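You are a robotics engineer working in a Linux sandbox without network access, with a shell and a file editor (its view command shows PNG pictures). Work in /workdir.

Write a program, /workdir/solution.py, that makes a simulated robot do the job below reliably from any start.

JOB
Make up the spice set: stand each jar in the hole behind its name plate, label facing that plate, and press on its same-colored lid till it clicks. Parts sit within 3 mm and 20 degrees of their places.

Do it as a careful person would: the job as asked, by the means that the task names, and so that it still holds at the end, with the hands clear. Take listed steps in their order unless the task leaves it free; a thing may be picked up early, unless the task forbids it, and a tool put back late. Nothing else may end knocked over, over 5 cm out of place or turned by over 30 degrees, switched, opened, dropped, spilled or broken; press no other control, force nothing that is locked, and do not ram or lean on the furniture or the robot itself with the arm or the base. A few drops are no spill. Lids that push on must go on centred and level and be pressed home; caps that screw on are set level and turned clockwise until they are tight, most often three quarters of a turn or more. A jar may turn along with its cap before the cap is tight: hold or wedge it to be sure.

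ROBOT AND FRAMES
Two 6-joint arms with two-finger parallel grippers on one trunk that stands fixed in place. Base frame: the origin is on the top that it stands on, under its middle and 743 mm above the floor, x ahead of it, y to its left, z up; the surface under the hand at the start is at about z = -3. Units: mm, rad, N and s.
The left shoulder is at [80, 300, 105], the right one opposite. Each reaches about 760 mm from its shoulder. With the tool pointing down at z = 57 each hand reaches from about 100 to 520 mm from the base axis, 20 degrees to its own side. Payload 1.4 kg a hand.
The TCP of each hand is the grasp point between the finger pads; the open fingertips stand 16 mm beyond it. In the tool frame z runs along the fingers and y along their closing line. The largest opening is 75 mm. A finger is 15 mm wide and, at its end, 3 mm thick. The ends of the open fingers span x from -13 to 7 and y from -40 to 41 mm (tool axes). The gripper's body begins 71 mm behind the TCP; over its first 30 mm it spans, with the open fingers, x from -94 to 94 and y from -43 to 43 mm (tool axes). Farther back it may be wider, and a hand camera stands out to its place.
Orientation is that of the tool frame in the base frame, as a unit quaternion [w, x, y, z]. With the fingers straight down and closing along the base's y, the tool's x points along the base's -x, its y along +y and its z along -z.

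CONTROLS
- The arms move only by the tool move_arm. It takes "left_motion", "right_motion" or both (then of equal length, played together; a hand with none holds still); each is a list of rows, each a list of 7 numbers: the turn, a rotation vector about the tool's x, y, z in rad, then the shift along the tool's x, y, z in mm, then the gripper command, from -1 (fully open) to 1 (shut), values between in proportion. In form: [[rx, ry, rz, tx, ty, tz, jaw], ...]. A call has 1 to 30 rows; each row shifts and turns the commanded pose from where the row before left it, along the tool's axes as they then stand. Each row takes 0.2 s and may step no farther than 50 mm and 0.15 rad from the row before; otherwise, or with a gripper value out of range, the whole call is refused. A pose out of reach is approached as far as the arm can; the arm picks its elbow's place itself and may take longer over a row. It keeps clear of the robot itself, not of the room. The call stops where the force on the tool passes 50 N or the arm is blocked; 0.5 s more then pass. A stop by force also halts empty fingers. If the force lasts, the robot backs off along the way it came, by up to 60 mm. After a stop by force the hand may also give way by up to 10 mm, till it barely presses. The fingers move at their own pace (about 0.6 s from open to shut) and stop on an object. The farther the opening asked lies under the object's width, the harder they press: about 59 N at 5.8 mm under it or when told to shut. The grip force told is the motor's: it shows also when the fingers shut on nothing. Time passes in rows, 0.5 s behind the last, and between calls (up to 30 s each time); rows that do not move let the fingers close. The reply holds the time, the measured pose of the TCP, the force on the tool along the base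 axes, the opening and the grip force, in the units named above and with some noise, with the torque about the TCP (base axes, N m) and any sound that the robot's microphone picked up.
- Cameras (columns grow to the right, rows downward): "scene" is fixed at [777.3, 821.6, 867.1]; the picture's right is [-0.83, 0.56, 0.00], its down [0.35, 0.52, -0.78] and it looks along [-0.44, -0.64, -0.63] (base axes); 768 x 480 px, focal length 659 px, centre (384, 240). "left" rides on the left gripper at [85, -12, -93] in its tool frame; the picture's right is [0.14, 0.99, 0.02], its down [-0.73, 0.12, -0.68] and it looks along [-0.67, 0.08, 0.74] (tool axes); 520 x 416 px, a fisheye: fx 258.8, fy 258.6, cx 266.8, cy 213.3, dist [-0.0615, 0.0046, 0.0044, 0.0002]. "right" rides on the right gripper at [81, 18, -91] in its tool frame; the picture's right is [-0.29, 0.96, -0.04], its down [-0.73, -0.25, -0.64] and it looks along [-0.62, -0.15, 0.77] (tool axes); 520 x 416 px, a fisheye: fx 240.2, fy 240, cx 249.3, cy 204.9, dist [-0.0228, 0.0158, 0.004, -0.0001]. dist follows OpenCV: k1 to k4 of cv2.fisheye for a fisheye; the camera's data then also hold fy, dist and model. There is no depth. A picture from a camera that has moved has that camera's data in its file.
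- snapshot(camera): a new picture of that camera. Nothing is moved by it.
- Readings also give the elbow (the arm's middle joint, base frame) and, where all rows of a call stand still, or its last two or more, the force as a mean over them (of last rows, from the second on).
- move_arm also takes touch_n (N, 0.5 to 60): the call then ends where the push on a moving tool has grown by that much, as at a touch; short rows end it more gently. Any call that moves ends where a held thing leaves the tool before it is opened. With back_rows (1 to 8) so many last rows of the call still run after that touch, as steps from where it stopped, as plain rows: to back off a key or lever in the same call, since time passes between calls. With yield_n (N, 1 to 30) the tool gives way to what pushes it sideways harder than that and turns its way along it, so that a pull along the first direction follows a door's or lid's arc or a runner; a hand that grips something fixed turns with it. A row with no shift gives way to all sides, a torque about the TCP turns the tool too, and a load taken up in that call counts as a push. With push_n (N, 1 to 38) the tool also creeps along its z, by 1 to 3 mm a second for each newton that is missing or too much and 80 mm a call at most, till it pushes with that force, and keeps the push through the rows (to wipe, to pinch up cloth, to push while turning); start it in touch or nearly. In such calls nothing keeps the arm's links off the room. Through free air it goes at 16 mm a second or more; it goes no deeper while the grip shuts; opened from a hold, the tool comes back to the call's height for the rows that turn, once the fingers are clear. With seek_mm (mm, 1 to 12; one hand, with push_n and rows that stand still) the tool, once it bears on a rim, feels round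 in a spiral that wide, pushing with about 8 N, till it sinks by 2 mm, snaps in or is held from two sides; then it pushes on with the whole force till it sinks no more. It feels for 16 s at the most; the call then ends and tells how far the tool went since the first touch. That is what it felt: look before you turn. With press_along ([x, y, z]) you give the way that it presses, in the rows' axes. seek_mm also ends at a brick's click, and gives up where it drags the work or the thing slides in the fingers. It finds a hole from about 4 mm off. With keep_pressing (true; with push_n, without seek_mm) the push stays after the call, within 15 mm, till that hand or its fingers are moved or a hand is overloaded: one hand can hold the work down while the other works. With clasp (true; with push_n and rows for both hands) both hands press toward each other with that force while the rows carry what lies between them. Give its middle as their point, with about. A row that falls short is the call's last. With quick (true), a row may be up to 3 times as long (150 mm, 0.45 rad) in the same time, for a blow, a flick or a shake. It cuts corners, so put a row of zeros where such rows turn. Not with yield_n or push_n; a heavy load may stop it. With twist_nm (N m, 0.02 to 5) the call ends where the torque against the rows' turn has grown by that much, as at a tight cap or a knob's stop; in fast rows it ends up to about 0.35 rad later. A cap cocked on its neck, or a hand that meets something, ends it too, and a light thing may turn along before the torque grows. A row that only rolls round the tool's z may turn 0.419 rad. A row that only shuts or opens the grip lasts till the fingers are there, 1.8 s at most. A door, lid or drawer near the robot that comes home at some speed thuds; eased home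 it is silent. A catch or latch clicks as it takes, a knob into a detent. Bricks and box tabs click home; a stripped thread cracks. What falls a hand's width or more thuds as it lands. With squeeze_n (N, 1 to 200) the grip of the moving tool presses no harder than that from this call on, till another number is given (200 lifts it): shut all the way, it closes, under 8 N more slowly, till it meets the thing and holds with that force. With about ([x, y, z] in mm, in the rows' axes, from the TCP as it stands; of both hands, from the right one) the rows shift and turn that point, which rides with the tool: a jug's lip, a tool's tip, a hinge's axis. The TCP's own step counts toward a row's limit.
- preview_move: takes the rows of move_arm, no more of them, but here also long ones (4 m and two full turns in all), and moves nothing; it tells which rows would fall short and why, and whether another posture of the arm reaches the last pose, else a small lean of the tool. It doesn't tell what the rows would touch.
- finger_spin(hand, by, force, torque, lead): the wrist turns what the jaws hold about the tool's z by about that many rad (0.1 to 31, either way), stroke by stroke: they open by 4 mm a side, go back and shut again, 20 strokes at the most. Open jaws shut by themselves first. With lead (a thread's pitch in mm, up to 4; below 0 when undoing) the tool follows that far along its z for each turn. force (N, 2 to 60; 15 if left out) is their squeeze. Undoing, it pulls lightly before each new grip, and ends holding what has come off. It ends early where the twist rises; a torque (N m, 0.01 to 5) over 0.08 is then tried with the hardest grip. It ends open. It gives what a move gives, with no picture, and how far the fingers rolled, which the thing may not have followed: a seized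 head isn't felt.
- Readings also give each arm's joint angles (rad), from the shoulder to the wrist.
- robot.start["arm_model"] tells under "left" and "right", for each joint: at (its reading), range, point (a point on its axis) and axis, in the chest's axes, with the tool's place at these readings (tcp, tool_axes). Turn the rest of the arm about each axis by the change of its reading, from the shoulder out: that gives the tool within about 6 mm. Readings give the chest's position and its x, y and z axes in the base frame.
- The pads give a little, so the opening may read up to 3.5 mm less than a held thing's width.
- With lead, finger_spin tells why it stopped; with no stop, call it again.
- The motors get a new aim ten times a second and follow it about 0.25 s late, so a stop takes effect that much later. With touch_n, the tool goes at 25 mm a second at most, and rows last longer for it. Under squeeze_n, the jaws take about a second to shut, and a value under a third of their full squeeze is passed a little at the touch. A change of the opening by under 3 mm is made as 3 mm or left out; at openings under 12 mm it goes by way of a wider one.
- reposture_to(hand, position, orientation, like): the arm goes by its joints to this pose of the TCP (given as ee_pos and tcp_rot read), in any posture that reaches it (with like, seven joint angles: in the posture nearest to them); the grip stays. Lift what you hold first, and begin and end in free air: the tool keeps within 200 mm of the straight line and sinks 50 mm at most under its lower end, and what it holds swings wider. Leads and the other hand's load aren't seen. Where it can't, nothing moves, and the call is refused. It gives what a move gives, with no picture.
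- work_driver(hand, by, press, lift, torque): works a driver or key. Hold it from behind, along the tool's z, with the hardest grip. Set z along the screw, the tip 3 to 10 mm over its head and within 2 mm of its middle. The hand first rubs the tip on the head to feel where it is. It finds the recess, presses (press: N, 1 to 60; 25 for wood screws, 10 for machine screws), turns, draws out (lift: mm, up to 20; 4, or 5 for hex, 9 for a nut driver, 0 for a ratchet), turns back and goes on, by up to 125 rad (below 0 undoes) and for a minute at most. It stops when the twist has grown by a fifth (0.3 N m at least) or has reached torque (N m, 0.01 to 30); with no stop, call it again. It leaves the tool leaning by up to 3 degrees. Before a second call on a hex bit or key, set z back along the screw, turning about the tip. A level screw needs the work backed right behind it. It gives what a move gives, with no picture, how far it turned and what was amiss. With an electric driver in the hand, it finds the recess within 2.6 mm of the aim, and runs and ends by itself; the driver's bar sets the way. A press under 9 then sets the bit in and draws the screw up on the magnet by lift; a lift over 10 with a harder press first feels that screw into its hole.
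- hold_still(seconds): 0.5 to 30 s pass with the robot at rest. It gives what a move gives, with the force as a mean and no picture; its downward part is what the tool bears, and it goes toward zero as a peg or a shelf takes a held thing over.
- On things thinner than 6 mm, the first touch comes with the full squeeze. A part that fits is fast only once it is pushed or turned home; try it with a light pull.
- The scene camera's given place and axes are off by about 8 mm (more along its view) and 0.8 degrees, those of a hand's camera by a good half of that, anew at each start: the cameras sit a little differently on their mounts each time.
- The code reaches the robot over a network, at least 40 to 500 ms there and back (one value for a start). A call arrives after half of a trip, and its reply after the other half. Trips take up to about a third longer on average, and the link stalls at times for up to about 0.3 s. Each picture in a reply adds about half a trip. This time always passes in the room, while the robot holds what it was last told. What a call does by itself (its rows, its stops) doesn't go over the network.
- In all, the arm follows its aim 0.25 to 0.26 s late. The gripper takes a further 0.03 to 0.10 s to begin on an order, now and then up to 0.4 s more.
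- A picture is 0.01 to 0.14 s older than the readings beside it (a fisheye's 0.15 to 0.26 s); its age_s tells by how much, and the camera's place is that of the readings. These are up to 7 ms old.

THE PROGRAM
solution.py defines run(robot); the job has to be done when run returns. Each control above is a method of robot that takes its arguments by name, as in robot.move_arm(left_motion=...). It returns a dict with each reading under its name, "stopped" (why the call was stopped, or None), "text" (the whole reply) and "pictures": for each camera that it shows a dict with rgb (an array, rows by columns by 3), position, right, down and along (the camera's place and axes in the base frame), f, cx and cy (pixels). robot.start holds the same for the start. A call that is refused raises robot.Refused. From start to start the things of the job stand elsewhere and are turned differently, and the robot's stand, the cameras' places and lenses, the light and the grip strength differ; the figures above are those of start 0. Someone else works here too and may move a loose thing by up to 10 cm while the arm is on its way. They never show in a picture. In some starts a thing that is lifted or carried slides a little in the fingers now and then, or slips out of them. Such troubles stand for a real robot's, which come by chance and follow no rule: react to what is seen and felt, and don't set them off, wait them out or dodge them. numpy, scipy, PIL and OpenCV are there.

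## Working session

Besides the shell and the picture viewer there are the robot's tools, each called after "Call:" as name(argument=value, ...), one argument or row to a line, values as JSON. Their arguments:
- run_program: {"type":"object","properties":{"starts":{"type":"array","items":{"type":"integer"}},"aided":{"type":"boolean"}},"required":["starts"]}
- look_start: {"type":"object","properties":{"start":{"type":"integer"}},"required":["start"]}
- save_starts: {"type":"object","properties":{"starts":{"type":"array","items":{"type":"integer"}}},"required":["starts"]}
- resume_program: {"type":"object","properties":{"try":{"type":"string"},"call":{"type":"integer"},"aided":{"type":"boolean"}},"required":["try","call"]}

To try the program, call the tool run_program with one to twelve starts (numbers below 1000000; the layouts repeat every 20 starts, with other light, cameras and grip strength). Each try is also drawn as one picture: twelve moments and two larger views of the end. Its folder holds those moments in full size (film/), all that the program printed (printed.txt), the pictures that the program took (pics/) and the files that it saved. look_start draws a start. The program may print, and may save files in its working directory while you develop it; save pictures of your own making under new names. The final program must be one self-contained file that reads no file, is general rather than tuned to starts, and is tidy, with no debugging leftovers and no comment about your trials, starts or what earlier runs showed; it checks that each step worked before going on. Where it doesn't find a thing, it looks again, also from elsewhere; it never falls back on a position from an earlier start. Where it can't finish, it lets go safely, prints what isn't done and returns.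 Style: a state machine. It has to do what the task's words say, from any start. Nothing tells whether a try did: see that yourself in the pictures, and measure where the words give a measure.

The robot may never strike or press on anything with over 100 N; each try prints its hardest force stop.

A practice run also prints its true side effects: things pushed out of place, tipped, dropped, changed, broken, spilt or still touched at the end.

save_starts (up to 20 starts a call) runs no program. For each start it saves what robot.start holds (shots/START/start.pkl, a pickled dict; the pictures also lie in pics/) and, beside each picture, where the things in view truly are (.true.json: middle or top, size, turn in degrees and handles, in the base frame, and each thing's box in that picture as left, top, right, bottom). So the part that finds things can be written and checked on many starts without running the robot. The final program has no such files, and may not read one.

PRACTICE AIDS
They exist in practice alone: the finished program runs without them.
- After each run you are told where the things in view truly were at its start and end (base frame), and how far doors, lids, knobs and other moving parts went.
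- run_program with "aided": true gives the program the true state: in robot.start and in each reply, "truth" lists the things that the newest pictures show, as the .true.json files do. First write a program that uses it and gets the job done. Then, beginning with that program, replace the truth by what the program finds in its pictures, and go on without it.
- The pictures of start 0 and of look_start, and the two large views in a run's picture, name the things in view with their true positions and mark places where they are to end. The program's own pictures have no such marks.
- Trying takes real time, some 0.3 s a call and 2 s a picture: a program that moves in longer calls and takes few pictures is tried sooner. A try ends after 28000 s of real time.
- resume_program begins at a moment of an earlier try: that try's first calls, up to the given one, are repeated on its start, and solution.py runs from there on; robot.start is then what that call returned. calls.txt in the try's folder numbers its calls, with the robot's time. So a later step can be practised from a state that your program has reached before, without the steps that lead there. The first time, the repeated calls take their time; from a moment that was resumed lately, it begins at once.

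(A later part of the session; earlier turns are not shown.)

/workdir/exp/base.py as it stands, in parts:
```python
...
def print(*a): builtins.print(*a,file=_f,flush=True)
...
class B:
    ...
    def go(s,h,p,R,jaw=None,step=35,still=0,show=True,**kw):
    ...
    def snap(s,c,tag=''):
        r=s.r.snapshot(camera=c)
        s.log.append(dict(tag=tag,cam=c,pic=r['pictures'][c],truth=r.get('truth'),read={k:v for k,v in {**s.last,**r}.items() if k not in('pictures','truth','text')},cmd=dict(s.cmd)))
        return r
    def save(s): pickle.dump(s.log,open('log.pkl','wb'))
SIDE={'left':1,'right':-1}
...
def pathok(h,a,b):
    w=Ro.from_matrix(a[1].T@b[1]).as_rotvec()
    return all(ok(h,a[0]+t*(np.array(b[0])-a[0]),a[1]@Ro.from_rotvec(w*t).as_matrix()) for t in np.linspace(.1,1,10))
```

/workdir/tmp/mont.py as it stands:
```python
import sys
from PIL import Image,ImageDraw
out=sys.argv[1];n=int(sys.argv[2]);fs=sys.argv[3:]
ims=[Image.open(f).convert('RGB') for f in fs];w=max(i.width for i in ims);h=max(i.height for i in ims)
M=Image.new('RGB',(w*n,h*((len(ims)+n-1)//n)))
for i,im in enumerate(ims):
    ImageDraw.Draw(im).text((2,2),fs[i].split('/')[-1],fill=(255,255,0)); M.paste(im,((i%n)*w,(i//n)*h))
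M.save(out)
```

```bash
cd /workdir; mkdir -p src
cat > src/01_geometry.py <<'E'
"""Make up the spice set: stand each jar behind its name plate and press on its lid.

Lengths are in mm and angles in rad. Poses are 4 x 4 matrices. The world frame has the base's
axes, with z = 0 on the table top.
"""
from dataclasses import dataclass
from enum import Enum, auto

import cv2
import numpy as np
from scipy import ndimage
from scipy.optimize import linear_sum_assignment
from scipy.spatial.transform import Rotation

# --------------------------------------------------------------------------------------------
# Geometry
# --------------------------------------------------------------------------------------------

DEG = np.pi / 180
AHEAD, LEFT, UP = np.eye(3)


def rotation(vector):
    vector = np.array(vector, float)
    return Rotation.from_rotvec(vector.reshape(-1, 3)).as_matrix().reshape(vector.shape + (3,))


def about(axis, angle):
    return rotation(np.multiply.outer(angle, axis))


def pose(position=(0, 0, 0), axes=np.eye(3)):
    position = np.asarray(position, float)
    result = np.zeros(np.broadcast_shapes(position.shape[:-1], axes.shape[:-2]) + (4, 4))
    result[..., :3, :3], result[..., :3, 3], result[..., 3, 3] = axes, position, 1
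    return result


def origin(frame):
    return frame[..., :3, 3]


def inverse(frame):
    return np.linalg.inv(frame)


def shifted(frame, shift):
    return pose(origin(frame) + shift, frame[..., :3, :3])


def turn(frame, vectors):
    return vectors @ np.swapaxes(frame[..., :3, :3], -1, -2)


def apply(frame, points):
    return turn(frame, points) + origin(frame)[..., None, :]


def step(motion):
    """The pose made of a shift and a rotation vector."""
    return pose(motion[..., :3], rotation(motion[..., 3:6]))


def difference(first, second):
    """The shift and rotation vector, in the first pose's axes, that lead to the second."""
    change = inverse(first) @ second
    vector = Rotation.from_matrix(change[..., :3, :3].reshape(-1, 3, 3)).as_rotvec()
    return np.concatenate([origin(change), vector.reshape(origin(change).shape)], -1)


def adjoint(frame):
    """Carries a small motion from a frame's own axes into its parent's."""
    axes = frame[:3, :3]
    return np.block([[axes, np.cross(origin(frame), axes.T).T], [np.zeros((3, 3)), axes]])


def length(vectors):
    return np.sqrt(np.einsum("...i,...i", vectors, vectors))


def unit(vectors):
    return vectors / np.maximum(length(vectors), 1e-12)[..., None]


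def dot(first, second):
    return np.einsum("...i,...i", first, second)


def level(azimuth):
    """The level unit vector with this azimuth."""
    return np.stack([np.cos(azimuth), np.sin(azimuth), np.zeros_like(azimuth)], -1)


def azimuth_of(vector):
    return np.arctan2(vector[..., 1], vector[..., 0])


def lean_of(frame):
    return np.arccos(np.clip(frame[..., 2, 2], -1, 1))


def wrapped(angle):
    return (angle + np.pi) % (2 * np.pi) - np.pi


def ramp(value, zero, one):
    return np.clip((value - zero) / (one - zero), 0, 1)


def grid(*ranges):
    return np.stack(np.meshgrid(*ranges, indexing="ij"), -1).astype(float)


E
cat > src/02_arm.py <<'E'
# --------------------------------------------------------------------------------------------
# The arms' build. Joints: base yaw, shoulder, elbow, wrist pitch, wrist yaw, roll.
# --------------------------------------------------------------------------------------------

SIDES = {"left": 1, "right": -1}
SHOULDER_OFFSET, UPPER_ARM, FOREARM, WRIST_LINK = 20.0, 264.05, 252.25, 74.0
TOOL_LENGTH, TOOL_OFFSET, ELBOW_CRANK = 166.3, 44.0, 0.24
JOINT_LOW = np.array([-2.0, -0.9, 0.40, -1.535, -1.535, -2.059])
JOINT_HIGH = np.array([2.0, 2.0, 2.75, 1.535, 1.535, 2.059])
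FULL_OPENING, FINGERTIP = 75.0, 16.0
FINGER_FRONT = 6.0
# Sections through a finger: tool z, tool x of its back edge, thickness.
FINGER_SECTIONS = np.array([[16, -7, 3.3], [-10, -30, 8.1], [-48, -64, 24.2], [-66, -95, 25]])


def arm_root(side):
    return np.array([60.0, 300.0 * side, 105.0])


def tool_axes(azimuth, tilt):
    """Fingers down, camera behind them as seen along the azimuth, tips swung ahead by tilt."""
    return about(UP, azimuth) @ about(LEFT, -np.asarray(tilt)) @ np.diag([-1.0, 1.0, -1.0])


def forward(side, joints):
    """The tool pose, the places of the joints from shoulder to wrist yaw, and that last axis."""
    base, shoulder, elbow, pitch, yaw, roll = (joints[..., k, None] for k in range(6))
    out, across = level(base[..., 0]), level(base[..., 0] + np.pi / 2)
    upper = np.pi / 2 - shoulder
    places = [arm_root(side) + SHOULDER_OFFSET * out]
    for link, rise in ((UPPER_ARM, upper), (FOREARM, upper - elbow + ELBOW_CRANK),
                       (WRIST_LINK, upper - elbow - pitch)):
        along = np.cos(rise) * out + np.sin(rise) * UP
        places.append(places[-1] + link * along)
    yaw_axis = np.cross(along, across)
    z = np.cos(yaw) * along + np.sin(yaw) * across
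    x = -np.cos(roll) * yaw_axis - np.sin(roll) * np.cross(z, yaw_axis)
    tool = pose(places[-1] + TOOL_LENGTH * z + TOOL_OFFSET * x, np.stack([x, np.cross(z, x), z], -1))
    return tool, places, yaw_axis


def joints_for(side, tool):
    """Joint angles of a tool pose; beyond the arm's length the elbow comes out overstretched."""
    x, y, z = (tool[..., :3, k] for k in range(3))
    wrist = origin(tool) - TOOL_OFFSET * x - TOOL_LENGTH * z - arm_root(side)
    base = azimuth_of(wrist)
    out, across = level(base), level(base + np.pi / 2)
    rise = np.arctan2(dot(z, out), -z[..., 2]) - np.pi / 2
    reach = dot(wrist, out) - SHOULDER_OFFSET - WRIST_LINK * np.cos(rise)
    height = wrist[..., 2] - WRIST_LINK * np.sin(rise)
    cosine = (reach ** 2 + height ** 2 - UPPER_ARM ** 2 - FOREARM ** 2) / (2 * UPPER_ARM * FOREARM)
    bend = np.arccos(np.clip(cosine, -1, 1))
    upper = np.arctan2(height, reach) + np.arctan2(FOREARM * np.sin(bend),
                                                   UPPER_ARM + FOREARM * np.cos(bend))
    unrolled = np.sin(rise)[..., None] * out - np.cos(rise)[..., None] * UP
    return np.stack([base, np.pi / 2 - upper, bend + ELBOW_CRANK - np.maximum(cosine - 1, 0),
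                     upper - bend - ELBOW_CRANK - rise, np.arcsin(np.clip(dot(z, across), -1, 1)),
                     np.arctan2(-dot(y, unrolled), dot(x, unrolled))], -1)


def joint_room(side, tool):
    """How far the tightest joint is from its limit; negative where the pose is out of reach."""
    joints = joints_for(side, tool)
    return np.minimum(joints - JOINT_LOW, JOINT_HIGH - joints).min(-1)


# The errors of an arm's readings: joint offsets, sag of three joints under gravity, shift and
# turn of its foot, and shift of the tool.
ARM_ERROR_MEAN = np.r_[np.zeros(6), np.array([0.42, 1.7, 3.6]) * DEG, np.zeros(9)]
ARM_ERROR_SIGMA = np.r_[np.array([0.6, 0.6, 0.6, 3, 3, 3, 0.15, 0.6, 1.2]) * DEG,
                        np.full(3, 1.0), np.full(3, 0.6 * DEG), np.full(3, 0.7)]
JOINT_PLAY = np.array([0.14, 0.04, 0.04, 0.05, 0.08, 0.07]) * DEG


def sagged(side, joints, errors):
    tool, (shoulder, _, pitch, yaw), yaw_axis = forward(side, joints)
    weight = origin(tool) - TOOL_OFFSET * tool[..., :3, 0] - 120 * tool[..., :3, 2]
    across = level(joints[..., 0] + np.pi / 2)
    result = joints + errors[..., :6]
    for k, (joint, place, axis) in enumerate(((1, shoulder, across), (3, pitch, across),
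                                              (4, yaw, yaw_axis))):
        result[..., joint] += errors[..., 6 + k] * dot(np.cross(weight - place, -UP), axis) / 300
    return pose(axes=rotation(errors[..., 12:15])) @ forward(side, result)[0]


def true_tool(side, joints, home, errors):
    """Where the tool is at these joint readings; its place reads true in the home posture."""
    drift = origin(sagged(side, home, errors)) - origin(forward(side, home)[0])
    return shifted(sagged(side, joints, errors), errors[..., 9:12] - drift) @ pose(errors[..., 15:18])


def finger_corners(section, opening, sign):
    z, back, thickness = section
    return [[x, sign * (opening / 2 + y), z] for x in (FINGER_FRONT, back) for y in (0, thickness)]


def hand_balls(opening, lens):
    """Balls (x, y, z, radius in the tool frame) that fill the fingers, the hand and its camera."""
    balls = []
    for z in (14.5, 9, 3, -4, -12, -22, -34, -47, -60):
        back, thickness = (np.interp(-z, -FINGER_SECTIONS[:, 0], FINGER_SECTIONS[:, k]) for k in (1, 2))
        radius = thickness / 2
        for x in np.linspace(FINGER_FRONT - radius, back + 1.3 * radius, 4):
            balls += [[x, sign * (opening / 2 + radius), z, radius] for sign in (-1, 1)]
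    balls += [[x, y, -80, 16] for x in (-78, -44, -10) for y in (-28, 0, 28)]
    balls += [[-TOOL_OFFSET, 0, z, 32] for z in (-110, -145)]
    balls += [[*(lens + [7, 0, -7]), 17], [55, lens[1], -104, 8], [25, lens[1] / 2, -106, 8]]
    return np.array(balls)


def arm_balls(side, tool):
    """Centres and radii of balls that fill the arm from its foot to the wrist."""
    _, (shoulder, elbow, pitch, yaw), yaw_axis = forward(side, joints_for(side, tool))
    centres = [yaw + 42 * yaw_axis, pitch, shoulder - 60 * UP]
    centres += [start + share * (end - start) for start, end in ((elbow, pitch), (shoulder, elbow))
                for share in np.arange(5) / 5]
    return np.stack(centres, -2), np.array([45, 42, 48, 50, 42, 38, 36, 36, 50, 42, 40, 40, 44.0])


E
cat > src/03_parts.py <<'E'
# --------------------------------------------------------------------------------------------
# The parts, at their nominal size. The set's true size is measured.
# --------------------------------------------------------------------------------------------

RADIUS = 22.0
JAR_HEIGHT, BAND_LOW, BAND_HIGH = 62.0, 26.6, 50.0
LID_HEIGHT, PLUG_HEIGHT, BRIM_TOP, KNOB_RADIUS = 30.0, 6.0, 11.0, 8.0
RACK_HALF = np.array([114.0, 88.0])
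RACK_HEIGHT, HOLE_FLOOR, HOLE_RADIUS = 32.0, 8.0, 24.3
HOLES = np.array([[x, y, HOLE_FLOOR] for y in (55.0, -33.0) for x in (-76.0, 0.0, 76.0)])
PLATES = HOLES + [0, -40, RACK_HEIGHT - HOLE_FLOOR]
PLATE_HALF = np.array([32.3, 9.9])


def rod_distance(points, radius, low, high):
    """Distance to a cylinder round the z axis, negative inside."""
    side = length(points[..., :2]) - radius
    ends = np.maximum(low - points[..., 2], points[..., 2] - high)
    return np.hypot(np.maximum(side, 0), np.maximum(ends, 0)) + np.minimum(np.maximum(side, ends), 0)


def edge_rows(points, tangents, outwards):
    """Rows of an outline: a point, the edge's direction, the way from the paint to beyond it."""
    return np.stack(np.broadcast_arrays(points, tangents, outwards), 1).astype(float)


class Ring:
    """A circle round a part's axis, as seen from an eye in the part's frame."""

    def __init__(self, radius, height, eye, count=40):
        self.out = level((np.arange(count) + 0.5) * 2 * np.pi / count)
        self.points = radius * self.out + height * UP
        self.sight = unit(eye - self.points)
        self.from_side, self.from_above = dot(self.sight, self.out), self.sight[:, 2]

    def edge(self, out, up, shown):
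        return edge_rows(self.points, np.cross(UP, self.out), out * self.out + up * UP)[shown]

    def silhouette(self, up, slope=0.0):
        """Where the corner between the wall and the top (up = 1) or bottom (-1) is the outline."""
        end = up * self.from_above + slope * self.from_side
        return (end * self.from_side < 0) & (np.minimum(abs(end), abs(self.from_side)) > 0.03)


def revolve(rows, offset=0.0):
    """Points and normals round the axis from rows of radius, height and the normal's rise in degrees."""
    out = level(np.arange(16) * np.pi / 8)
    normals = [np.cos(rise * DEG) * out + np.sin(rise * DEG) * UP for _, _, rise in rows]
    points = [r * out + z * UP + offset * normal for (r, z, _), normal in zip(rows, normals)]
    return np.concatenate(points), np.concatenate(normals)


class Jar:
    noun, height, extent, grip_width = "jar", JAR_HEIGHT, 40.0, 2 * RADIUS
    painted = revolve([(22, 8, 0), (22, 20, 0), (22, 56, 0), (20, 62, 90), (19, 0, -90)])
    unpainted = revolve([(22, 30.5, 0), (22, 46, 0), (9, 62, 90)])
    halo = revolve([(22, 62, rise) for rise in (0, 25, 50, 75)] + [(22, 18, 0), (22, 45, 0)]
                   + [(21, 1, -rise) for rise in (0, 25, 50, 75)], 6)
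    skin = revolve([(22, z, 0) for z in (0, 20, 41, 62)])[0]

    @staticmethod
    def distance(points):
        return rod_distance(points, RADIUS, 0, JAR_HEIGHT)

    @staticmethod
    def outline(eye):
        rim, mouth, foot = Ring(21.8, 61.7, eye), Ring(18.2, 62.4, eye), Ring(20.9, 2.2, eye)
        edges = [rim.edge(1, 0, rim.silhouette(1)),
                 mouth.edge(-1, 0, (mouth.from_side > 0.05) & (mouth.from_above > 0.15)),
                 foot.edge(1, 0, foot.silhouette(-1) & (abs(foot.from_side) > 0.2))]
        for height, up in ((BAND_LOW, 1), (BAND_HIGH, -1)):
            band = Ring(RADIUS, height, eye)
            edges.append(band.edge(0, up, band.from_side > 0.2))
        if length(eye[:2]) > 2 * RADIUS:
            for sign in (-1, 1):
                out = level(azimuth_of(eye) + sign * np.arccos(RADIUS / length(eye[:2])))
                edges.append(edge_rows(21.5 * out + np.outer([7, 12, 17, 22, 54, 58], UP), UP, out))
        return np.concatenate(edges)


class Lid:
    noun, height, extent, grip_width = "lid", LID_HEIGHT, 27.0, 2 * KNOB_RADIUS
    painted = revolve([(12, 15, 68), (18, 12.5, 68), (4, 30, 90), (8, 24, 0), (20, 6, -90)])
    unpainted = None
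    halo = revolve([(22, 11, 0), (22, 11, 25), (22, 11, 50), (8, 30, 55), (8, 30, 80)]
                   + [(22, 6, -rise) for rise in (20, 45, 70)], 5)
    skin = revolve([(17, 0, 0), (22, 6, 0), (22, 11, 0), (8, 30, 0)])[0]

    @staticmethod
    def distance(points):
        return np.minimum(rod_distance(points, RADIUS, 3, BRIM_TOP + 2),
                          rod_distance(points, KNOB_RADIUS + 1, 0, LID_HEIGHT))

    @staticmethod
    def outline(eye):
        lower, upper, knob = Ring(21.6, 6.3, eye), Ring(21.6, BRIM_TOP, eye), Ring(7.6, 28.8, eye, 14)
        rays = upper.points[:, None] + upper.sight[:, None] * np.arange(0, 40, 3)[:, None]
        past_knob = rod_distance(rays, KNOB_RADIUS, BRIM_TOP, LID_HEIGHT).min(1) > 2
        rays = knob.points[:, None] + knob.sight[:, None] * np.arange(-45, 45, 2)[:, None]
        past_brim = rod_distance(rays, RADIUS, PLUG_HEIGHT, BRIM_TOP).min(1) > 1.5
        return np.concatenate([lower.edge(1, 0, lower.silhouette(-1)),
                               upper.edge(1, 0, upper.silhouette(1, 0.4) & past_knob),
                               knob.edge(1, 0, knob.silhouette(1) & past_brim)])


class Rack:
    noun, height, extent = "rack", RACK_HEIGHT, 146.0

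    @staticmethod
    def distance(points):
        beyond = abs(points) - [*RACK_HALF, RACK_HEIGHT]
        return length(np.maximum(beyond, 0)) + np.minimum(beyond.max(-1), 0)

    @staticmethod
    def outline(eye):
        edges = []
        for plate, hole in zip(PLATES, HOLES * [1, 1, 0]):
            for sign in (-1, 1):
                long_side = plate + np.outer(np.linspace(-27, 27, 7), AHEAD) + sign * PLATE_HALF[1] * LEFT
                short_side = plate + np.outer([-6, 0, 6], LEFT) + sign * PLATE_HALF[0] * AHEAD
                edges += [edge_rows(long_side, AHEAD, sign * LEFT), edge_rows(short_side, LEFT, sign * AHEAD)]
            rim = Ring(HOLE_RADIUS, RACK_HEIGHT, eye - hole, 20)
            edges.append(rim.edge(-1, 0, rim.from_side < -0.3))
            edges[-1][:, 0] += hole
        return np.concatenate(edges)


class Fingers:
    """The fully open fingers in the tool frame, as the hand's own camera sees them."""

    @staticmethod
    def outline(_eye):
        corners = np.array([[5.94, 3.25, 16], [5.75, 8.11, -10.35], [5.37, 24.19, -48],
                            [5.94, 0.18, 16], [-6.6, 0.18, 16], [-48.6, 2.59, -30]])
        edges = []
        for sign in (-1, 1):
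            placed = (corners + FULL_OPENING / 2 * LEFT) * [1, sign, 1]
            for start, end, count, out in ((0, 1, 10, 1), (1, 2, 12, 1), (3, 4, 4, -1), (4, 5, 14, -1)):
                run = placed[end] - placed[start]
                points = placed[start] + np.outer((np.arange(count) + 0.7) / (count + 0.4), run)
                edges.append(edge_rows(points, unit(run), out * sign * LEFT))
        return np.concatenate(edges)


E
cat > src/04_vision.py <<'E'
# --------------------------------------------------------------------------------------------
# Pictures, and fitting a part to one
# --------------------------------------------------------------------------------------------

COLOURS = ("green", "red", "yellow", "blue", "pink", "black")
# In the plane of log(red / green) and log(green / blue): hue and its half width in degrees, and
# the saturations between which a pixel comes to count as that paint.
PAINTS = {"green": (132, 32, 0.18, 0.42), "red": (6, 28, 0.62, 0.90), "yellow": (80, 22, 0.48, 0.85),
          "blue": (-132, 32, 0.20, 0.48), "pink": (-24, 24, 0.14, 0.32), "wood": (35, 26, 0.15, 0.35)}
EDGE_SIGMA = 0.7


class Picture:
    """One camera picture. Points are given in the camera's frame."""

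    def __init__(self, data):
        self.rgb = cv2.GaussianBlur(np.asarray(data["rgb"], np.float32), (0, 0), 0.6)
        axes = np.column_stack([data["right"], data["down"], data["along"]])
        self.stated = pose(data["position"], Rotation.from_matrix(axes).as_matrix())
        self.focal = np.array([data["f"], data.get("fy", data["f"])])
        self.centre = np.array([data["cx"], data["cy"]])
        self.fisheye = np.r_[data["dist"][::-1], 1] if data.get("model") == "fisheye" else None
        self.clear = np.zeros(self.rgb.shape[:2], np.uint8)
        self.clear[4:-4, 4:-4] = 1
        if self.fisheye is not None:
            rows, columns = np.indices(self.clear.shape)
            self.clear[np.hypot(columns - self.centre[0], rows - self.centre[1]) > self.focal[0]] = 0
        self.balance = np.ones(3, np.float32)
        self.brightness = 150.0

    def pixels(self, points):
        if self.fisheye is None:
            return points[..., :2] / np.maximum(points[..., 2:], 1) * self.focal + self.centre
        aside = np.maximum(length(points[..., :2]), 1e-9)
        angle = np.arctan2(aside, points[..., 2])
        spread = angle * np.polyval(self.fisheye, np.minimum(angle, 1.4) ** 2)
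        return points[..., :2] * (spread / aside)[..., None] * self.focal + self.centre

    def sample(self, pixels):
        pixels = pixels.astype(np.float32)
        return cv2.remap(self.rgb, pixels[..., 0], pixels[..., 1], cv2.INTER_LINEAR)

    @staticmethod
    def lookup(layer, pixels):
        index = np.clip(pixels + 0.5, 0, [layer.shape[1] - 1, layer.shape[0] - 1]).astype(int)
        return layer[index[..., 1], index[..., 0]]

    def shows(self, points):
        return self.lookup(self.clear, self.pixels(points)) > 0

    def cover(self, layer, points, margin):
        """Blanks the hull of these points in a layer."""
        hull = cv2.convexHull(np.clip(self.pixels(points), -2000, 2000).round().astype(np.int32))
        cv2.fillConvexPoly(layer, hull, 0)
        cv2.polylines(layer, [hull], True, 0, 2 * margin + 1)

    def tones(self, rgb):
        """Log colours, white-balanced, with the bright parts of the table at about zero."""
        return np.log(rgb / self.balance / self.brightness + 0.05)

    def likeness(self, paint, rgb):
        """From 0 to 1: how well these pixels pass for a paint."""
        tones = self.tones(rgb)
        if paint == "white":
            return ramp(tones.min(-1), -2.2, 0.5) * 4
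        if paint == "dark":
            return ramp(tones.max(-1), 0.0, -2.0) * 2.5
        first, second = tones[..., 0] - tones[..., 1], tones[..., 1] - tones[..., 2]
        saturation = np.hypot(first, second)
        if paint == "black":
            return ramp(tones.max(-1), -0.6, -1.1) * ramp(saturation, 0.36, 0.18)
        hue, width, low, high = PAINTS[paint]
        off = abs(wrapped(np.arctan2(second, first) - hue * DEG)) / DEG
        result = ramp(off, width + 10, width - 4) * ramp(saturation, low, high)
        if paint == "pink":
            return result * ramp(saturation, 1.0, 0.75)
        return result * ramp(tones.min(-1), -0.35, -0.7) if paint == "wood" else result


@dataclass
class Sighting:
    """A part's pose in the camera's frame and its size, with what the picture tells of them.

    A change d of pose (in the part's axes) and size costs |residual + slope d|^2.
    """
    relative: np.ndarray
    scale: float
    slope: np.ndarray
    residual: np.ndarray
    matched: float
    shown: float


def project_edges(picture, edges, relative, scale):
    """The pixels of an outline and its unit normals in the picture, pointing off the paint."""
    points = apply(relative, edges[:, 0] * scale)
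    pixels = picture.pixels(points)
    along, outwards = (picture.pixels(points + 0.1 * turn(relative, edges[:, k])) - pixels for k in (1, 2))
    normals = unit(along[..., ::-1] * [1, -1])
    return pixels, normals * np.where(dot(normals, outwards) < 0, -1, 1)[..., None]


def find_edges(picture, paint, pixels, normals, reach):
    """The nearby pixels, along the normals, where the paint ends, and whether it does."""
    offsets = np.arange(-int(2 * reach) - 5, int(2 * reach) + 6) / 2
    profiles = picture.sample(pixels[:, None] + normals[:, None] * offsets[:, None])
    likeness = picture.likeness("dark" if paint == "black" else paint, profiles)
    contrast = length(profiles[:, 6:-2] - profiles[:, 2:-6]) / picture.brightness
    fading = np.clip(likeness[:, 1:-9] - likeness[:, 9:-1], 0, 1)
    before, middle, after = contrast[:, :-2], contrast[:, 1:-1], contrast[:, 2:]
    offsets = offsets[5:-5]
    valid = (middle >= before) & (middle >= after) & (middle > 0.06) & (fading > 0.2)
    merit = valid * np.minimum(middle, 0.4) * fading * np.exp(-0.5 * (offsets / reach) ** 2)
    best = np.arange(len(pixels)), merit.argmax(1)
    curve = np.minimum(before[best] - 2 * middle[best] + after[best], -1e-6)
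    found = offsets[best[1]] + np.clip(0.25 * (before[best] - after[best]) / curve, -0.5, 0.5)
    return pixels + normals * found[:, None], valid[best]


def fit_outline(picture, shape, paint, relative, scale, spread, visible, reaches=(4, 2.5, 1.5)):
    """Moves a shape onto its edges in a picture; spread is the covariance of pose and size."""
    change, stiffness = np.zeros(7), np.linalg.inv(spread)
    for reach in reaches:
        current, size = relative @ step(change), scale + change[6]
        edges = shape.outline(origin(inverse(current)) / size)
        shown = visible(apply(current, edges[:, 0] * size))
        if shown.sum() < 10:
            return None
        edges = edges[shown]
        pixels, normals = project_edges(picture, edges, current, size)
        targets, valid = find_edges(picture, paint, pixels, normals, reach)
        for _ in range(4):
            current, size = relative @ step(change), scale + change[6]
            points = edges[:, 0] * size
            misses = dot(picture.pixels(apply(current, points)) - targets, normals)
            nudged = picture.pixels(apply(current, points + 0.01 * np.eye(3)[:, None]))
            pull = (dot(nudged - targets, normals) - misses).T / 0.01
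            weights = valid / np.sqrt(1 + (3 * misses / reach) ** 2) / EDGE_SIGMA
            slope = np.column_stack([pull, np.cross(points, pull), dot(pull, edges[:, 0])]) * weights[:, None]
            change = change - np.linalg.solve(slope.T @ slope + stiffness,
                                              slope.T @ (misses * weights) + stiffness @ change)
    basis, slope = np.linalg.qr(slope)
    return Sighting(current, size, slope, basis.T @ (misses * weights),
                    np.mean(valid & (abs(misses) < 1.3)), shown.mean())


def paint_scores(picture, shape, layer, relatives, scale):
    """For each pose, how well a layer of paint likeness fills the shape and ends at its outline."""
    def mean_over(points, normals, weighting, unseen):
        placed = apply(relatives, points * scale)
        weights = weighting(-dot(unit(placed), turn(relatives, normals)))
        pixels = picture.pixels(placed)
        seen = weights * picture.lookup(picture.clear, pixels)
        doubt = 0.25 * (weights - seen).sum(-1) + 1e-6
        return (dot(seen, picture.lookup(layer, pixels)) + unseen * doubt) / (seen.sum(-1) + doubt)

    def facing(cosine):
        return np.maximum(cosine - 0.15, 0)

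    spill = mean_over(*shape.halo, lambda cosine: 1.0 * (abs(cosine) < 0.22), 0.5)
    if shape.unpainted is not None:
        spill = np.maximum(spill, mean_over(*shape.unpainted, facing, 0.5))
    return mean_over(*shape.painted, facing, 0.0) - spill


def locate_rack(picture, camera, scale):
    """The likeliest world pose of the rack: a wooden top with two rows of pale plates."""
    cell = 4.0
    places = grid(np.arange(-40, 720, cell), np.arange(-460, 460, cell), [RACK_HEIGHT * scale])[:, :, 0]
    pixels = picture.pixels(apply(inverse(camera), places))
    wood = (picture.likeness("wood", picture.sample(pixels)) - 0.4) * picture.lookup(picture.clear, pixels)
    patch = grid(*[np.arange(-42, 43) * cell / scale] * 2, [0])[:, :, 0]
    best_score, best = -np.inf, None
    for yaw in np.arange(0, 360, 5) * DEG:
        local = (patch @ about(UP, yaw))[..., :2]
        inside, near = ((abs(local) < RACK_HALF + margin).all(-1) for margin in (0, 16))
        plates = (abs(local[:, :, None] - PLATES[:, :2]) < PLATE_HALF).all(-1).any(-1)
        template = (1.6 * inside - 0.6 * near - 4.0 * plates).astype(np.float32)
        scores = cv2.filter2D(wood.astype(np.float32), -1, template, borderType=cv2.BORDER_CONSTANT)
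        index = np.unravel_index(scores.argmax(), scores.shape)
        if scores[index] > best_score:
            best_score, best = scores[index], pose(places[index] * [1, 1, 0], about(UP, yaw))
    return best


def sight_fingers(picture, mount, spread):
    """Fits the open fingers in a hand camera's picture; spread is the covariance of its mount."""
    edges = Fingers.outline(None)
    mounts = mount @ pose(grid(np.arange(-12, 13), np.arange(-12, 13), [-9, 0, 9]).reshape(-1, 3))
    pixels, normals = project_edges(picture, edges, inverse(mounts), 1.0)
    inner, outer = (picture.tones(picture.sample(pixels + offset * normals)).max(-1) for offset in (-2, 2))
    best = mounts[np.clip(outer - inner, -0.2, 0.7).sum(1).argmax()]
    covariance = np.eye(7) * 1e-10
    covariance[:6, :6] = adjoint(best) @ spread @ adjoint(best).T
    return fit_outline(picture, Fingers, "dark", inverse(best), 1.0, covariance,
                       lambda points: np.ones(len(points), bool), (5, 3, 2, 1.5))


E
cat > src/05_estimator.py <<'E'
# --------------------------------------------------------------------------------------------
# One least-squares estimate of the parts' places and of the errors of arms and cameras
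# --------------------------------------------------------------------------------------------

MOUNT_SIGMA = np.r_[3.0, 3.0, 6.0, np.full(3, 0.4 * DEG)]
SCENE_SIGMA = np.r_[8.0, 8.0, 16.0, np.full(3, 0.8 * DEG)]
VIEW_SIGMA = np.r_[JOINT_PLAY, np.full(3, 0.2), np.full(3, 0.04 * DEG)]


class View:
    """A picture with the unknowns that its camera's pose depends on."""

    def __init__(self, picture, unknowns, placing):
        self.picture, self.unknowns, self.placing = picture, unknowns, placing
        self.sightings = []
        self.steady = self.camera = self.slopes = None

    def linearise(self, values):
        """Finds the camera's pose without play, and how unknowns and play move it."""
        count = len(self.unknowns)
        point = np.r_[values[self.unknowns], np.zeros(len(VIEW_SIGMA))]
        trials = point + np.vstack([np.zeros(len(point)), 1e-4 * np.eye(len(point))])
        poses = self.placing(trials[:, :count], trials[:, count:count + 6]) @ step(trials[:, count + 6:])
        slopes = difference(poses[0], poses[1:]).T / 1e-4
        self.steady, self.slopes = poses[0], (slopes[:, :count], slopes[:, count:] * VIEW_SIGMA)


class Estimator:
    """The latest views are solved afresh each time; older ones are folded into the prior."""
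    WINDOW = 10

    def __init__(self):
        self.values, self.moment = np.zeros(0), np.zeros(0)
        self.information, self.covariance = np.zeros((0, 0)), np.zeros((0, 0))
        self.views = []
        self.stand, self.size = self.add([5.0, 1.0], [6.0, 0.06])

    @property
    def scale(self):
        return self.values[self.size]

    def add(self, mean, sigma):
        """Adds unknowns and returns their indices."""
        mean, variance = np.asarray(mean, float), np.square(sigma)
        indices = len(self.values) + np.arange(len(mean))
        self.values, self.moment = np.r_[self.values, mean], np.r_[self.moment, mean / variance]
        self.information, self.covariance = (np.pad(matrix, (0, len(mean)))
                                             for matrix in (self.information, self.covariance))
        self.information[indices, indices], self.covariance[indices, indices] = 1 / variance, variance
        return indices

    def constrain(self, indices, slope, residual):
        """Adds the cost |residual + slope (unknowns - their present values)|^2 for good."""
        self.information[np.ix_(indices, indices)] += slope.T @ slope
        self.moment[indices] += slope.T @ (slope @ self.values[indices] - residual)

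    def pose_of(self, stay):
        anchor, indices = stay
        return anchor @ step(self.values[indices])

    def predict(self, view, stay):
        """A part's pose in a view's camera frame, and how unknowns and play change pose and size."""
        relative = inverse(view.steady) @ self.pose_of(stay)
        carry = np.vstack([-adjoint(inverse(relative)), np.zeros(6)])
        indices = np.r_[view.unknowns, stay[1], self.size]
        return relative, indices, np.hstack([carry @ view.slopes[0], np.eye(7)]), carry @ view.slopes[1]

    def spread(self, view, place, stay=None):
        """The covariance of pose and size with which a part at this place appears in a view."""
        carry = np.vstack([-adjoint(inverse(place) @ view.steady), np.zeros(6)])
        indices = np.r_[view.unknowns, stay[1] if stay else [], self.size].astype(int)
        slope = np.hstack([carry @ view.slopes[0], np.eye(7)[:, 0 if stay else 6:]])
        play = carry @ view.slopes[1]
        return slope @ self.covariance[np.ix_(indices, indices)] @ slope.T + play @ play.T

    def misfit(self, view, stay, sighting):
        relative = inverse(view.steady) @ self.pose_of(stay)
        change = np.r_[difference(sighting.relative, relative), self.scale - sighting.scale]
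        return sighting.residual + sighting.slope @ change

    def surprise(self, view, stay, sighting):
        """The chi-square of a sighting against what is known."""
        misfit = self.misfit(view, stay, sighting)
        spread = sighting.slope @ self.spread(view, self.pose_of(stay), stay) @ sighting.slope.T
        return misfit @ np.linalg.solve(np.eye(7) + spread, misfit)

    def equations(self, view):
        """A view's cost with the joints' play eliminated; also places its camera."""
        view.linearise(self.values)
        slopes, plays = np.zeros((len(view.sightings), 7, len(self.values))), []
        for rows, (stay, _) in zip(slopes, view.sightings):
            _, indices, rows[:, indices], play = self.predict(view, stay)
            plays.append(play)
        slope, play = np.concatenate(slopes), np.concatenate(plays)
        misfit = np.concatenate([self.misfit(view, *entry) for entry in view.sightings])
        root = np.linalg.inv(np.linalg.cholesky(np.eye(len(misfit)) + play @ play.T))
        view.camera = view.steady @ step(-view.slopes[1] @ play.T @ root.T @ root @ misfit)
        indices = np.flatnonzero(slope.any(0))
        return indices, root @ slope[:, indices], root @ misfit

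    def solve(self):
        information, moment = self.information.copy(), self.moment.copy()
        for view in self.views:
            indices, slope, residual = self.equations(view)
            information[np.ix_(indices, indices)] += slope.T @ slope
            moment[indices] += slope.T @ (slope @ self.values[indices] - residual)
        self.covariance = np.linalg.inv(information)
        self.values = self.covariance @ moment

    def absorb(self, view):
        if not view.sightings:
            return
        if view not in self.views:
            self.views.append(view)
        if len(self.views) > self.WINDOW:
            self.constrain(*self.equations(self.views.pop(0)))
        self.solve()
        self.equations(view)


E
cat > exp/e5.py <<'E'
def run(robot):
    b=B(robot)
    for h in SIDE:
        s=SIDE[h]; b.snap(h)
        for x,y,z,az,t in [(290,300,150,25,8),(290,270,200,-20,16),(270,270,140,-80,6),(350,130,135,-135,0),(370,90,175,-35,14),(330,110,135,55,0),(380,280,135,85,0),(380,290,135,-100,0)]:
            p=np.array([x,y*s,z]);R=tool(az*s,t)
            print(pathok(h,b.cmd[h],(p,R)))
            p0,R0=b.cmd[h];a0=np.degrees(np.arctan2(-R0[0,1],R0[1,1]))
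            if abs(a0-az*s)>120: b.go(h,(p+p0)/2,tool((a0+az*s)/2,5))
            b.go(h,p,R,still=1); b.snap(h)
        b.go(h,[260,320*s,150],tool(5*s,12))
    b.snap('scene')
    b.save()
E
cat exp/base.py exp/e5.py > solution.py
```

```text
(no output)
```

Call:
run_program(
  starts=[2,8,11,13,17,18],
  aided=true,
)

```text
start 2: the program ran to its end; ended at 62 s after 39 calls; force stops 0; side effects: none; picture: runs/006_start2/film.png
truly, at the start (base frame, mm): wooden spice rack middle [500.0, -24.0, 14.0], turned 21.0 degrees; basil jar middle [377.0, 247.0, 30.0], turned 16.0 degrees; chili jar middle [288.0, 223.0, 30.0], turned -87.0 degrees; curry jar middle [468.0, 252.0, 30.0], turned -115.0 degrees; sage jar middle [158.0, 41.0, 30.0], turned 67.0 degrees; clove jar middle [298.0, 98.0, 30.0], turned 69.0 degrees; mace jar middle [188.0, 194.0, 30.0], turned -82.0 degrees; green jar lid middle [242.0, -285.0, 13.0], turned 105.0 degrees; red jar lid middle [532.0, -333.0, 13.0], turned 123.0 degrees; yellow jar lid middle [400.0, -199.0, 13.0], turned 134.0 degrees; blue jar lid middle [387.0, -386.0, 13.0], turned 90.0 degrees; black jar lid middle [340.0, -92.0, 13.0], turned 117.0 degrees; pink jar lid middle [410.0, -265.0, 13.0], turned 60.0 degrees; kraft paper roll middle [472.0, 474.0, 122.0], turned 151.0 degrees; red peg light middle [258.0, 440.0, 24.0], turned 159.0 degrees; red peg light middle [274.0, 482.0, 24.0], turned 159.0 degrees
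truly, at the end (base frame, mm): wooden spice rack middle [500.0, -24.0, 14.0], turned 21.0 degrees; basil jar middle [377.0, 247.0, 30.0], turned 16.0 degrees; chili jar middle [288.0, 223.0, 30.0], turned -87.0 degrees; curry jar middle [468.0, 252.0, 30.0], turned -115.0 degrees; sage jar middle [158.0, 41.0, 30.0], turned 67.0 degrees; clove jar middle [298.0, 98.0, 30.0], turned 69.0 degrees; mace jar middle [188.0, 194.0, 30.0], turned -82.0 degrees; green jar lid middle [242.0, -285.0, 13.0], turned 105.0 degrees; red jar lid middle [532.0, -333.0, 13.0], turned 123.0 degrees; yellow jar lid middle [400.0, -199.0, 13.0], turned 134.0 degrees; blue jar lid middle [387.0, -386.0, 13.0], turned 90.0 degrees; black jar lid middle [340.0, -92.0, 13.0], turned 117.0 degrees; pink jar lid middle [410.0, -265.0, 13.0], turned 60.0 degrees; red peg light middle [258.0, 440.0, 24.0], turned 159.0 degrees; red peg light middle [217.0, 456.0, 24.0], turned 159.0 degrees; red peg light middle [274.0, 482.0, 24.0], turned 159.0 degrees

start 8: the program ran to its end; ended at 75 s after 39 calls; force stops 0; side effects: none; picture: runs/006_start8/film.png
truly, at the start (base frame, mm): wooden spice rack middle [370.0, 10.0, 10.0], turned 170.0 degrees; basil jar middle [526.0, 114.0, 24.0], turned -125.0 degrees; chili jar middle [392.0, 355.0, 24.0], turned -85.0 degrees; curry jar middle [484.0, 294.0, 24.0], turned -85.0 degrees; sage jar middle [248.0, 169.0, 24.0], turned -139.0 degrees; clove jar middle [384.0, 165.0, 24.0], turned 97.0 degrees; mace jar middle [413.0, 223.0, 24.0], turned -105.0 degrees; green jar lid middle [144.0, -129.0, 9.0], turned 159.0 degrees; red jar lid middle [461.0, -327.0, 9.0], turned 103.0 degrees; yellow jar lid middle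 [366.0, -225.0, 9.0], turned 70.0 degrees; blue jar lid middle [296.0, -393.0, 9.0], turned 68.0 degrees; black jar lid middle [285.0, -153.0, 9.0], turned 44.0 degrees; pink jar lid middle [455.0, -236.0, 9.0], turned 72.0 degrees; yellow peg light middle [427.0, 427.0, 20.0], turned 81.0 degrees; red peg light middle [387.0, 434.0, 20.0], turned 81.0 degrees; red peg light middle [346.0, 440.0, 20.0], turned 81.0 degrees
truly, at the end (base frame, mm): wooden spice rack middle [370.0, 10.0, 10.0], turned 170.0 degrees; basil jar middle [526.0, 114.0, 24.0], turned -125.0 degrees; chili jar middle [392.0, 355.0, 24.0], turned -85.0 degrees; curry jar middle [484.0, 294.0, 24.0], turned -85.0 degrees; sage jar middle [248.0, 169.0, 24.0], turned -139.0 degrees; clove jar middle [384.0, 165.0, 24.0], turned 97.0 degrees; mace jar middle [413.0, 223.0, 24.0], turned -105.0 degrees; green jar lid middle [144.0, -129.0, 9.0], turned 159.0 degrees; red jar lid middle [461.0, -327.0, 9.0], turned 103.0 degrees; yellow jar lid middle [366.0, -225.0, 9.0], turned 70.0 degrees; blue jar lid middle [296.0, -393.0, 9.0], turned 68.0 degrees; black jar lid middle [285.0, -153.0, 9.0], turned 44.0 degrees; pink jar lid middle [455.0, -236.0, 9.0], turned 72.0 degrees; red peg light middle [346.0, 440.0, 20.0], turned 81.0 degrees; red peg light middle [387.0, 434.0, 20.0], turned 81.0 degrees; red peg light middle [352.0, 478.0, 20.0], turned 81.0 degrees

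start 11: the program ran to its end; ended at 62 s after 39 calls; force stops 0; side effects: none; picture: runs/006_start11/film.png
truly, at the start (base frame, mm): wooden spice rack middle [386.0, -27.0, 13.0], turned -108.0 degrees; basil jar middle [460.0, 225.0, 28.0], turned 3.0 degrees; chili jar middle [280.0, 371.0, 28.0], turned -123.0 degrees; curry jar middle [416.0, 321.0, 28.0], turned -78.0 degrees; sage jar middle [267.0, 200.0, 28.0], turned -102.0 degrees; clove jar middle [415.0, 157.0, 28.0], turned -70.0 degrees; mace jar middle [340.0, 188.0, 28.0], turned -91.0 degrees; green jar lid middle [170.0, -240.0, 12.0], turned 56.0 degrees; red jar lid middle [427.0, -249.0, 12.0], turned -52.0 degrees; yellow jar lid middle [334.0, -183.0, 12.0], turned 149.0 degrees; blue jar lid middle [157.0, -306.0, 12.0], turned 96.0 degrees; black jar lid middle [146.0, -6.0, 12.0], turned 57.0 degrees; pink jar lid middle [357.0, -256.0, 12.0], turned 89.0 degrees; red peg light middle [458.0, 464.0, 22.0], turned 131.0 degrees; red peg light middle [432.0, 495.0, 22.0], turned 131.0 degrees; red peg light middle [491.0, 492.0, 22.0], turned 131.0 degrees
truly, at the end (base frame, mm): wooden spice rack middle [386.0, -27.0, 13.0], turned -108.0 degrees; basil jar middle [460.0, 225.0, 28.0], turned 3.0 degrees; chili jar middle [280.0, 371.0, 28.0], turned -123.0 degrees; curry jar middle [416.0, 321.0, 28.0], turned -78.0 degrees; sage jar middle [267.0, 200.0, 28.0], turned -102.0 degrees; clove jar middle [415.0, 157.0, 28.0], turned -70.0 degrees; mace jar middle [340.0, 188.0, 28.0], turned -91.0 degrees; green jar lid middle [170.0, -240.0, 12.0], turned 56.0 degrees; red jar lid middle [427.0, -249.0, 12.0], turned -52.0 degrees; yellow jar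 lid middle [334.0, -183.0, 12.0], turned 149.0 degrees; blue jar lid middle [157.0, -306.0, 12.0], turned 96.0 degrees; black jar lid middle [146.0, -6.0, 12.0], turned 57.0 degrees; pink jar lid middle [357.0, -256.0, 12.0], turned 89.0 degrees; tall mug middle [165.0, 506.0, 51.0], turned -118.0 degrees; red peg light middle [458.0, 464.0, 22.0], turned 131.0 degrees; yellow peg light middle [405.0, 526.0, 22.0], turned 131.0 degrees

start 13: the program ran to its end; ended at 60 s after 39 calls; force stops 0; side effects: none; picture: runs/006_start13/film.png
truly, at the start (base frame, mm): wooden spice rack middle [360.0, -9.0, 6.0], turned 178.0 degrees; basil jar middle [442.0, 201.0, 21.0], turned -24.0 degrees; chili jar middle [231.0, 314.0, 21.0], turned -90.0 degrees; curry jar middle [404.0, 302.0, 21.0], turned -138.0 degrees; sage jar middle [239.0, 151.0, 21.0], turned -102.0 degrees; clove jar middle [307.0, 152.0, 21.0], turned -51.0 degrees; mace jar middle [344.0, 279.0, 21.0], turned -66.0 degrees; green jar lid middle [201.0, -184.0, 5.0], turned 76.0 degrees; red jar lid middle [517.0, -313.0, 5.0], turned 66.0 degrees; yellow jar lid middle [476.0, -185.0, 5.0], turned 58.0 degrees; blue jar lid middle [284.0, -364.0, 5.0], turned -152.0 degrees; black jar lid middle [292.0, -223.0, 5.0], turned 94.0 degrees; pink jar lid middle [262.0, -299.0, 5.0], turned 72.0 degrees; yellow peg light middle [414.0, 460.0, 18.0], turned 74.0 degrees; red peg light middle [371.0, 473.0, 18.0], turned 74.0 degrees; polka dot tree ornament middle [593.0, 346.0, 68.0], turned 136.0 degrees
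truly, at the end (base frame, mm): wooden spice rack middle [360.0, -9.0, 6.0], turned 178.0 degrees; basil jar middle [442.0, 201.0, 21.0], turned -24.0 degrees; chili jar middle [231.0, 314.0, 21.0], turned -90.0 degrees; curry jar middle [404.0, 302.0, 21.0], turned -138.0 degrees; sage jar middle [239.0, 151.0, 21.0], turned -102.0 degrees; clove jar middle [307.0, 152.0, 21.0], turned -51.0 degrees; mace jar middle [282.0, 226.0, 21.0], turned -66.0 degrees; green jar lid middle [201.0, -184.0, 5.0], turned 76.0 degrees; red jar lid middle [517.0, -313.0, 5.0], turned 66.0 degrees; yellow jar lid middle [476.0, -185.0, 5.0], turned 58.0 degrees; blue jar lid middle [284.0, -364.0, 5.0], turned -152.0 degrees; black jar lid middle [292.0, -223.0, 5.0], turned 94.0 degrees; pink jar lid middle [262.0, -299.0, 5.0], turned 72.0 degrees; red peg light middle [328.0, 485.0, 18.0], turned 74.0 degrees; red peg light middle [371.0, 473.0, 18.0], turned 74.0 degrees; yellow peg light middle [414.0, 460.0, 18.0], turned 74.0 degrees

start 17: the program ran to its end; ended at 59 s after 39 calls; force stops 0; side effects: none; picture: runs/006_start17/film.png
truly, at the start (base frame, mm): wooden spice rack middle [277.0, -124.0, 6.0], turned 94.0 degrees; basil jar middle [469.0, 90.0, 21.0], turned -82.0 degrees; chili jar middle [294.0, 266.0, 21.0], turned -143.0 degrees; curry jar middle [495.0, 199.0, 21.0], turned -102.0 degrees; sage jar middle [220.0, 83.0, 21.0], turned -83.0 degrees; clove jar middle [359.0, 90.0, 21.0], turned -106.0 degrees; mace jar middle [201.0, 155.0, 21.0], turned 125.0 degrees; green jar lid middle [159.0, -350.0, 5.0], turned 171.0 degrees; red jar lid middle [408.0, -420.0, 5.0], turned -97.0 degrees; yellow jar lid middle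 [484.0, -162.0, 5.0], turned 75.0 degrees; blue jar lid middle [238.0, -434.0, 5.0], turned -92.0 degrees; black jar lid middle [234.0, -315.0, 5.0], turned 134.0 degrees; pink jar lid middle [497.0, -266.0, 5.0], turned -95.0 degrees; white bulb middle [334.0, 442.0, 20.0], turned 56.0 degrees; yellow peg light middle [277.0, 436.0, 15.0], turned 56.0 degrees; yellow peg light middle [298.0, 467.0, 15.0], turned 56.0 degrees
truly, at the end (base frame, mm): wooden spice rack middle [277.0, -124.0, 6.0], turned 94.0 degrees; basil jar middle [469.0, 90.0, 21.0], turned -82.0 degrees; chili jar middle [294.0, 266.0, 21.0], turned -143.0 degrees; curry jar middle [495.0, 199.0, 21.0], turned -102.0 degrees; sage jar middle [220.0, 83.0, 21.0], turned -83.0 degrees; clove jar middle [359.0, 90.0, 21.0], turned -106.0 degrees; mace jar middle [201.0, 155.0, 21.0], turned 125.0 degrees; green jar lid middle [159.0, -350.0, 5.0], turned 171.0 degrees; red jar lid middle [408.0, -420.0, 5.0], turned -97.0 degrees; yellow jar lid middle [484.0, -162.0, 5.0], turned 75.0 degrees; blue jar lid middle [238.0, -434.0, 5.0], turned -92.0 degrees; black jar lid middle [234.0, -315.0, 5.0], turned 134.0 degrees; pink jar lid middle [497.0, -266.0, 5.0], turned -95.0 degrees; yellow peg light middle [277.0, 436.0, 15.0], turned 56.0 degrees; white bulb middle [334.0, 442.0, 20.0], turned 56.0 degrees; red peg light middle [245.0, 458.0, 15.0], turned 56.0 degrees

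start 18: the program ran to its end; ended at 62 s after 39 calls; force stops 0; side effects: none; picture: runs/006_start18/film.png
truly, at the start (base frame, mm): wooden spice rack middle [346.0, -91.0, 16.0], turned 179.0 degrees; basil jar middle [501.0, 109.0, 31.0], turned -96.0 degrees; chili jar middle [145.0, 168.0, 31.0], turned -52.0 degrees; curry jar middle [397.0, 178.0, 31.0], turned -68.0 degrees; sage jar middle [314.0, 56.0, 31.0], turned -98.0 degrees; clove jar middle [423.0, 43.0, 31.0], turned -83.0 degrees; mace jar middle [209.0, 74.0, 31.0], turned -140.0 degrees; green jar lid middle [215.0, -341.0, 15.0], turned 67.0 degrees; red jar lid middle [515.0, -425.0, 15.0], turned 84.0 degrees; yellow jar lid middle [477.0, -241.0, 15.0], turned 91.0 degrees; blue jar lid middle [444.0, -401.0, 15.0], turned 118.0 degrees; black jar lid middle [371.0, -260.0, 15.0], turned 100.0 degrees; pink jar lid middle [326.0, -343.0, 15.0], turned 86.0 degrees; yellow peg light middle [349.0, 478.0, 25.0], turned 85.0 degrees; red peg light middle [307.0, 481.0, 25.0], turned 85.0 degrees; white bulb middle [400.0, 513.0, 30.0], turned 85.0 degrees
truly, at the end (base frame, mm): wooden spice rack middle [346.0, -91.0, 16.0], turned 179.0 degrees; basil jar middle [501.0, 109.0, 31.0], turned -96.0 degrees; chili jar middle [145.0, 168.0, 31.0], turned -52.0 degrees; curry jar middle [397.0, 178.0, 31.0], turned -68.0 degrees; sage jar middle [314.0, 56.0, 31.0], turned -98.0 degrees; clove jar middle [423.0, 43.0, 31.0], turned -83.0 degrees; mace jar middle [209.0, 74.0, 31.0], turned -140.0 degrees; green jar lid middle [215.0, -341.0, 15.0], turned 67.0 degrees; red jar lid middle [515.0, -425.0, 15.0], turned 84.0 degrees; yellow jar lid middle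 [477.0, -241.0, 15.0], turned 91.0 degrees; blue jar lid middle [444.0, -401.0, 15.0], turned 118.0 degrees; black jar lid middle [371.0, -260.0, 15.0], turned 100.0 degrees; pink jar lid middle [326.0, -343.0, 15.0], turned 86.0 degrees; red peg light middle [266.0, 485.0, 25.0], turned 85.0 degrees; red peg light middle [307.0, 481.0, 25.0], turned 85.0 degrees; yellow peg light middle [349.0, 478.0, 25.0], turned 85.0 degrees
```

```bash
cd /workdir; ls src runs exp; wc -l src/*; grep -c True runs/006_start2/out.txt; grep -v "^True" runs/006_start2/out.txt | cut -c1-110 | tr -s ' ' | head -14; cd runs/006_start18/pics; python3 /workdir/tmp/mont.py /workdir/tmp/a.png 3 $(ls *_left.png | tail -9)
```

```text
exp:
base.py
cam.py
e1.py
e2.py
e3.py
e4.py
e5.py
edge.py
errm.py
errm2.py
errm3.py
fing.py
geo.py
kin.py
pnp.py
prof.py

runs:
002_start0
003_start0
003_start14
003_start3
004_start0
005_start1
006_start11
006_start13
006_start17
006_start18
006_start2
006_start8

src:
01_geometry.py
02_arm.py
03_parts.py
04_vision.py
05_estimator.py
  113 src/01_geometry.py
  119 src/02_arm.py
  144 src/03_parts.py
  198 src/04_vision.py
  120 src/05_estimator.py
  694 total
14
left t1.8 to [290. 300. 150.] err [ 0.9 -2.3 0.5] [-0.12 0.11 -0.47] F [2.3, 0.4, 1.7] w 75.1 None []
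left t4.3 to [290. 270. 200.] err [ 0.8 1.4 -1.8] [0.19 0.23 0.73] F [-0.4, 0.1, -1.6] w 75.1 None []
left t7.2 to [270. 270. 140.] err [ 1.1 -0.7 0.4] [-0.19 0.05 0.47] F [2.1, 0.5, 1.0] w 75.1 None []
left t9.9 to [350. 130. 135.] err [ 0.5 -0.1 0.1] [-0.41 0.08 0.28] F [-0.8, 1.2, -0.4] w 75.1 None []
left t13.8 to [370. 90. 175.] err [-0.7 -1.6 1.2] [-0.12 -0.08 -0.56] F [-2.8, 1.9, -3.0] w 75.1 None []
left t17.5 to [330. 110. 135.] err [ 0.8 -0.2 -1.1] [ 0.3 0.16 -0.23] F [1.3, -1.0, 1.4] w 75.1 None []
left t19.8 to [380. 280. 135.] err [-1.2 -1. 0.2] [ 0.08 -0.08 -0.11] F [-1.2, -0.6, -0.5] w 75.1 None []
False
left t23.2 to [380. 285. 135.] err [ 0.1 1. -0.4] [0.44 0.38 0.63] F [1.4, -0.6, -0.3] w 75.1 None []
left t26.7 to [380. 290. 135.] err [ 1. -0.3 -0.7] [-0.07 0.09 0.51] F [1.5, -0.3, 0.8] w 75.1 None []
left t30.6 to [260. 320. 150.] err [ 1.7 -1.6 1.1] [-0.16 0.05 -0.18] F [0.6, -0.3, 1.0] w 75.1 None []
right t32.5 to [ 290. -300. 150.] err [1.1 0.9 0.2] [0.1 0.47 0.23] F [1.2, -0.8, 1.6] w 75.1 None []
right t34.9 to [ 290. -270. 200.] err [ 1.2 -0.5 -2.2] [-0.01 0.13 -0.23] F [-1.8, -2.0, -2.7] w 75.1 None [
right t37.8 to [ 270. -270. 140.] err [0.4 0.4 0.6] [ 0.13 0.3 -0.55] F [0.4, -0.2, 0.1] w 75.1 None []
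```

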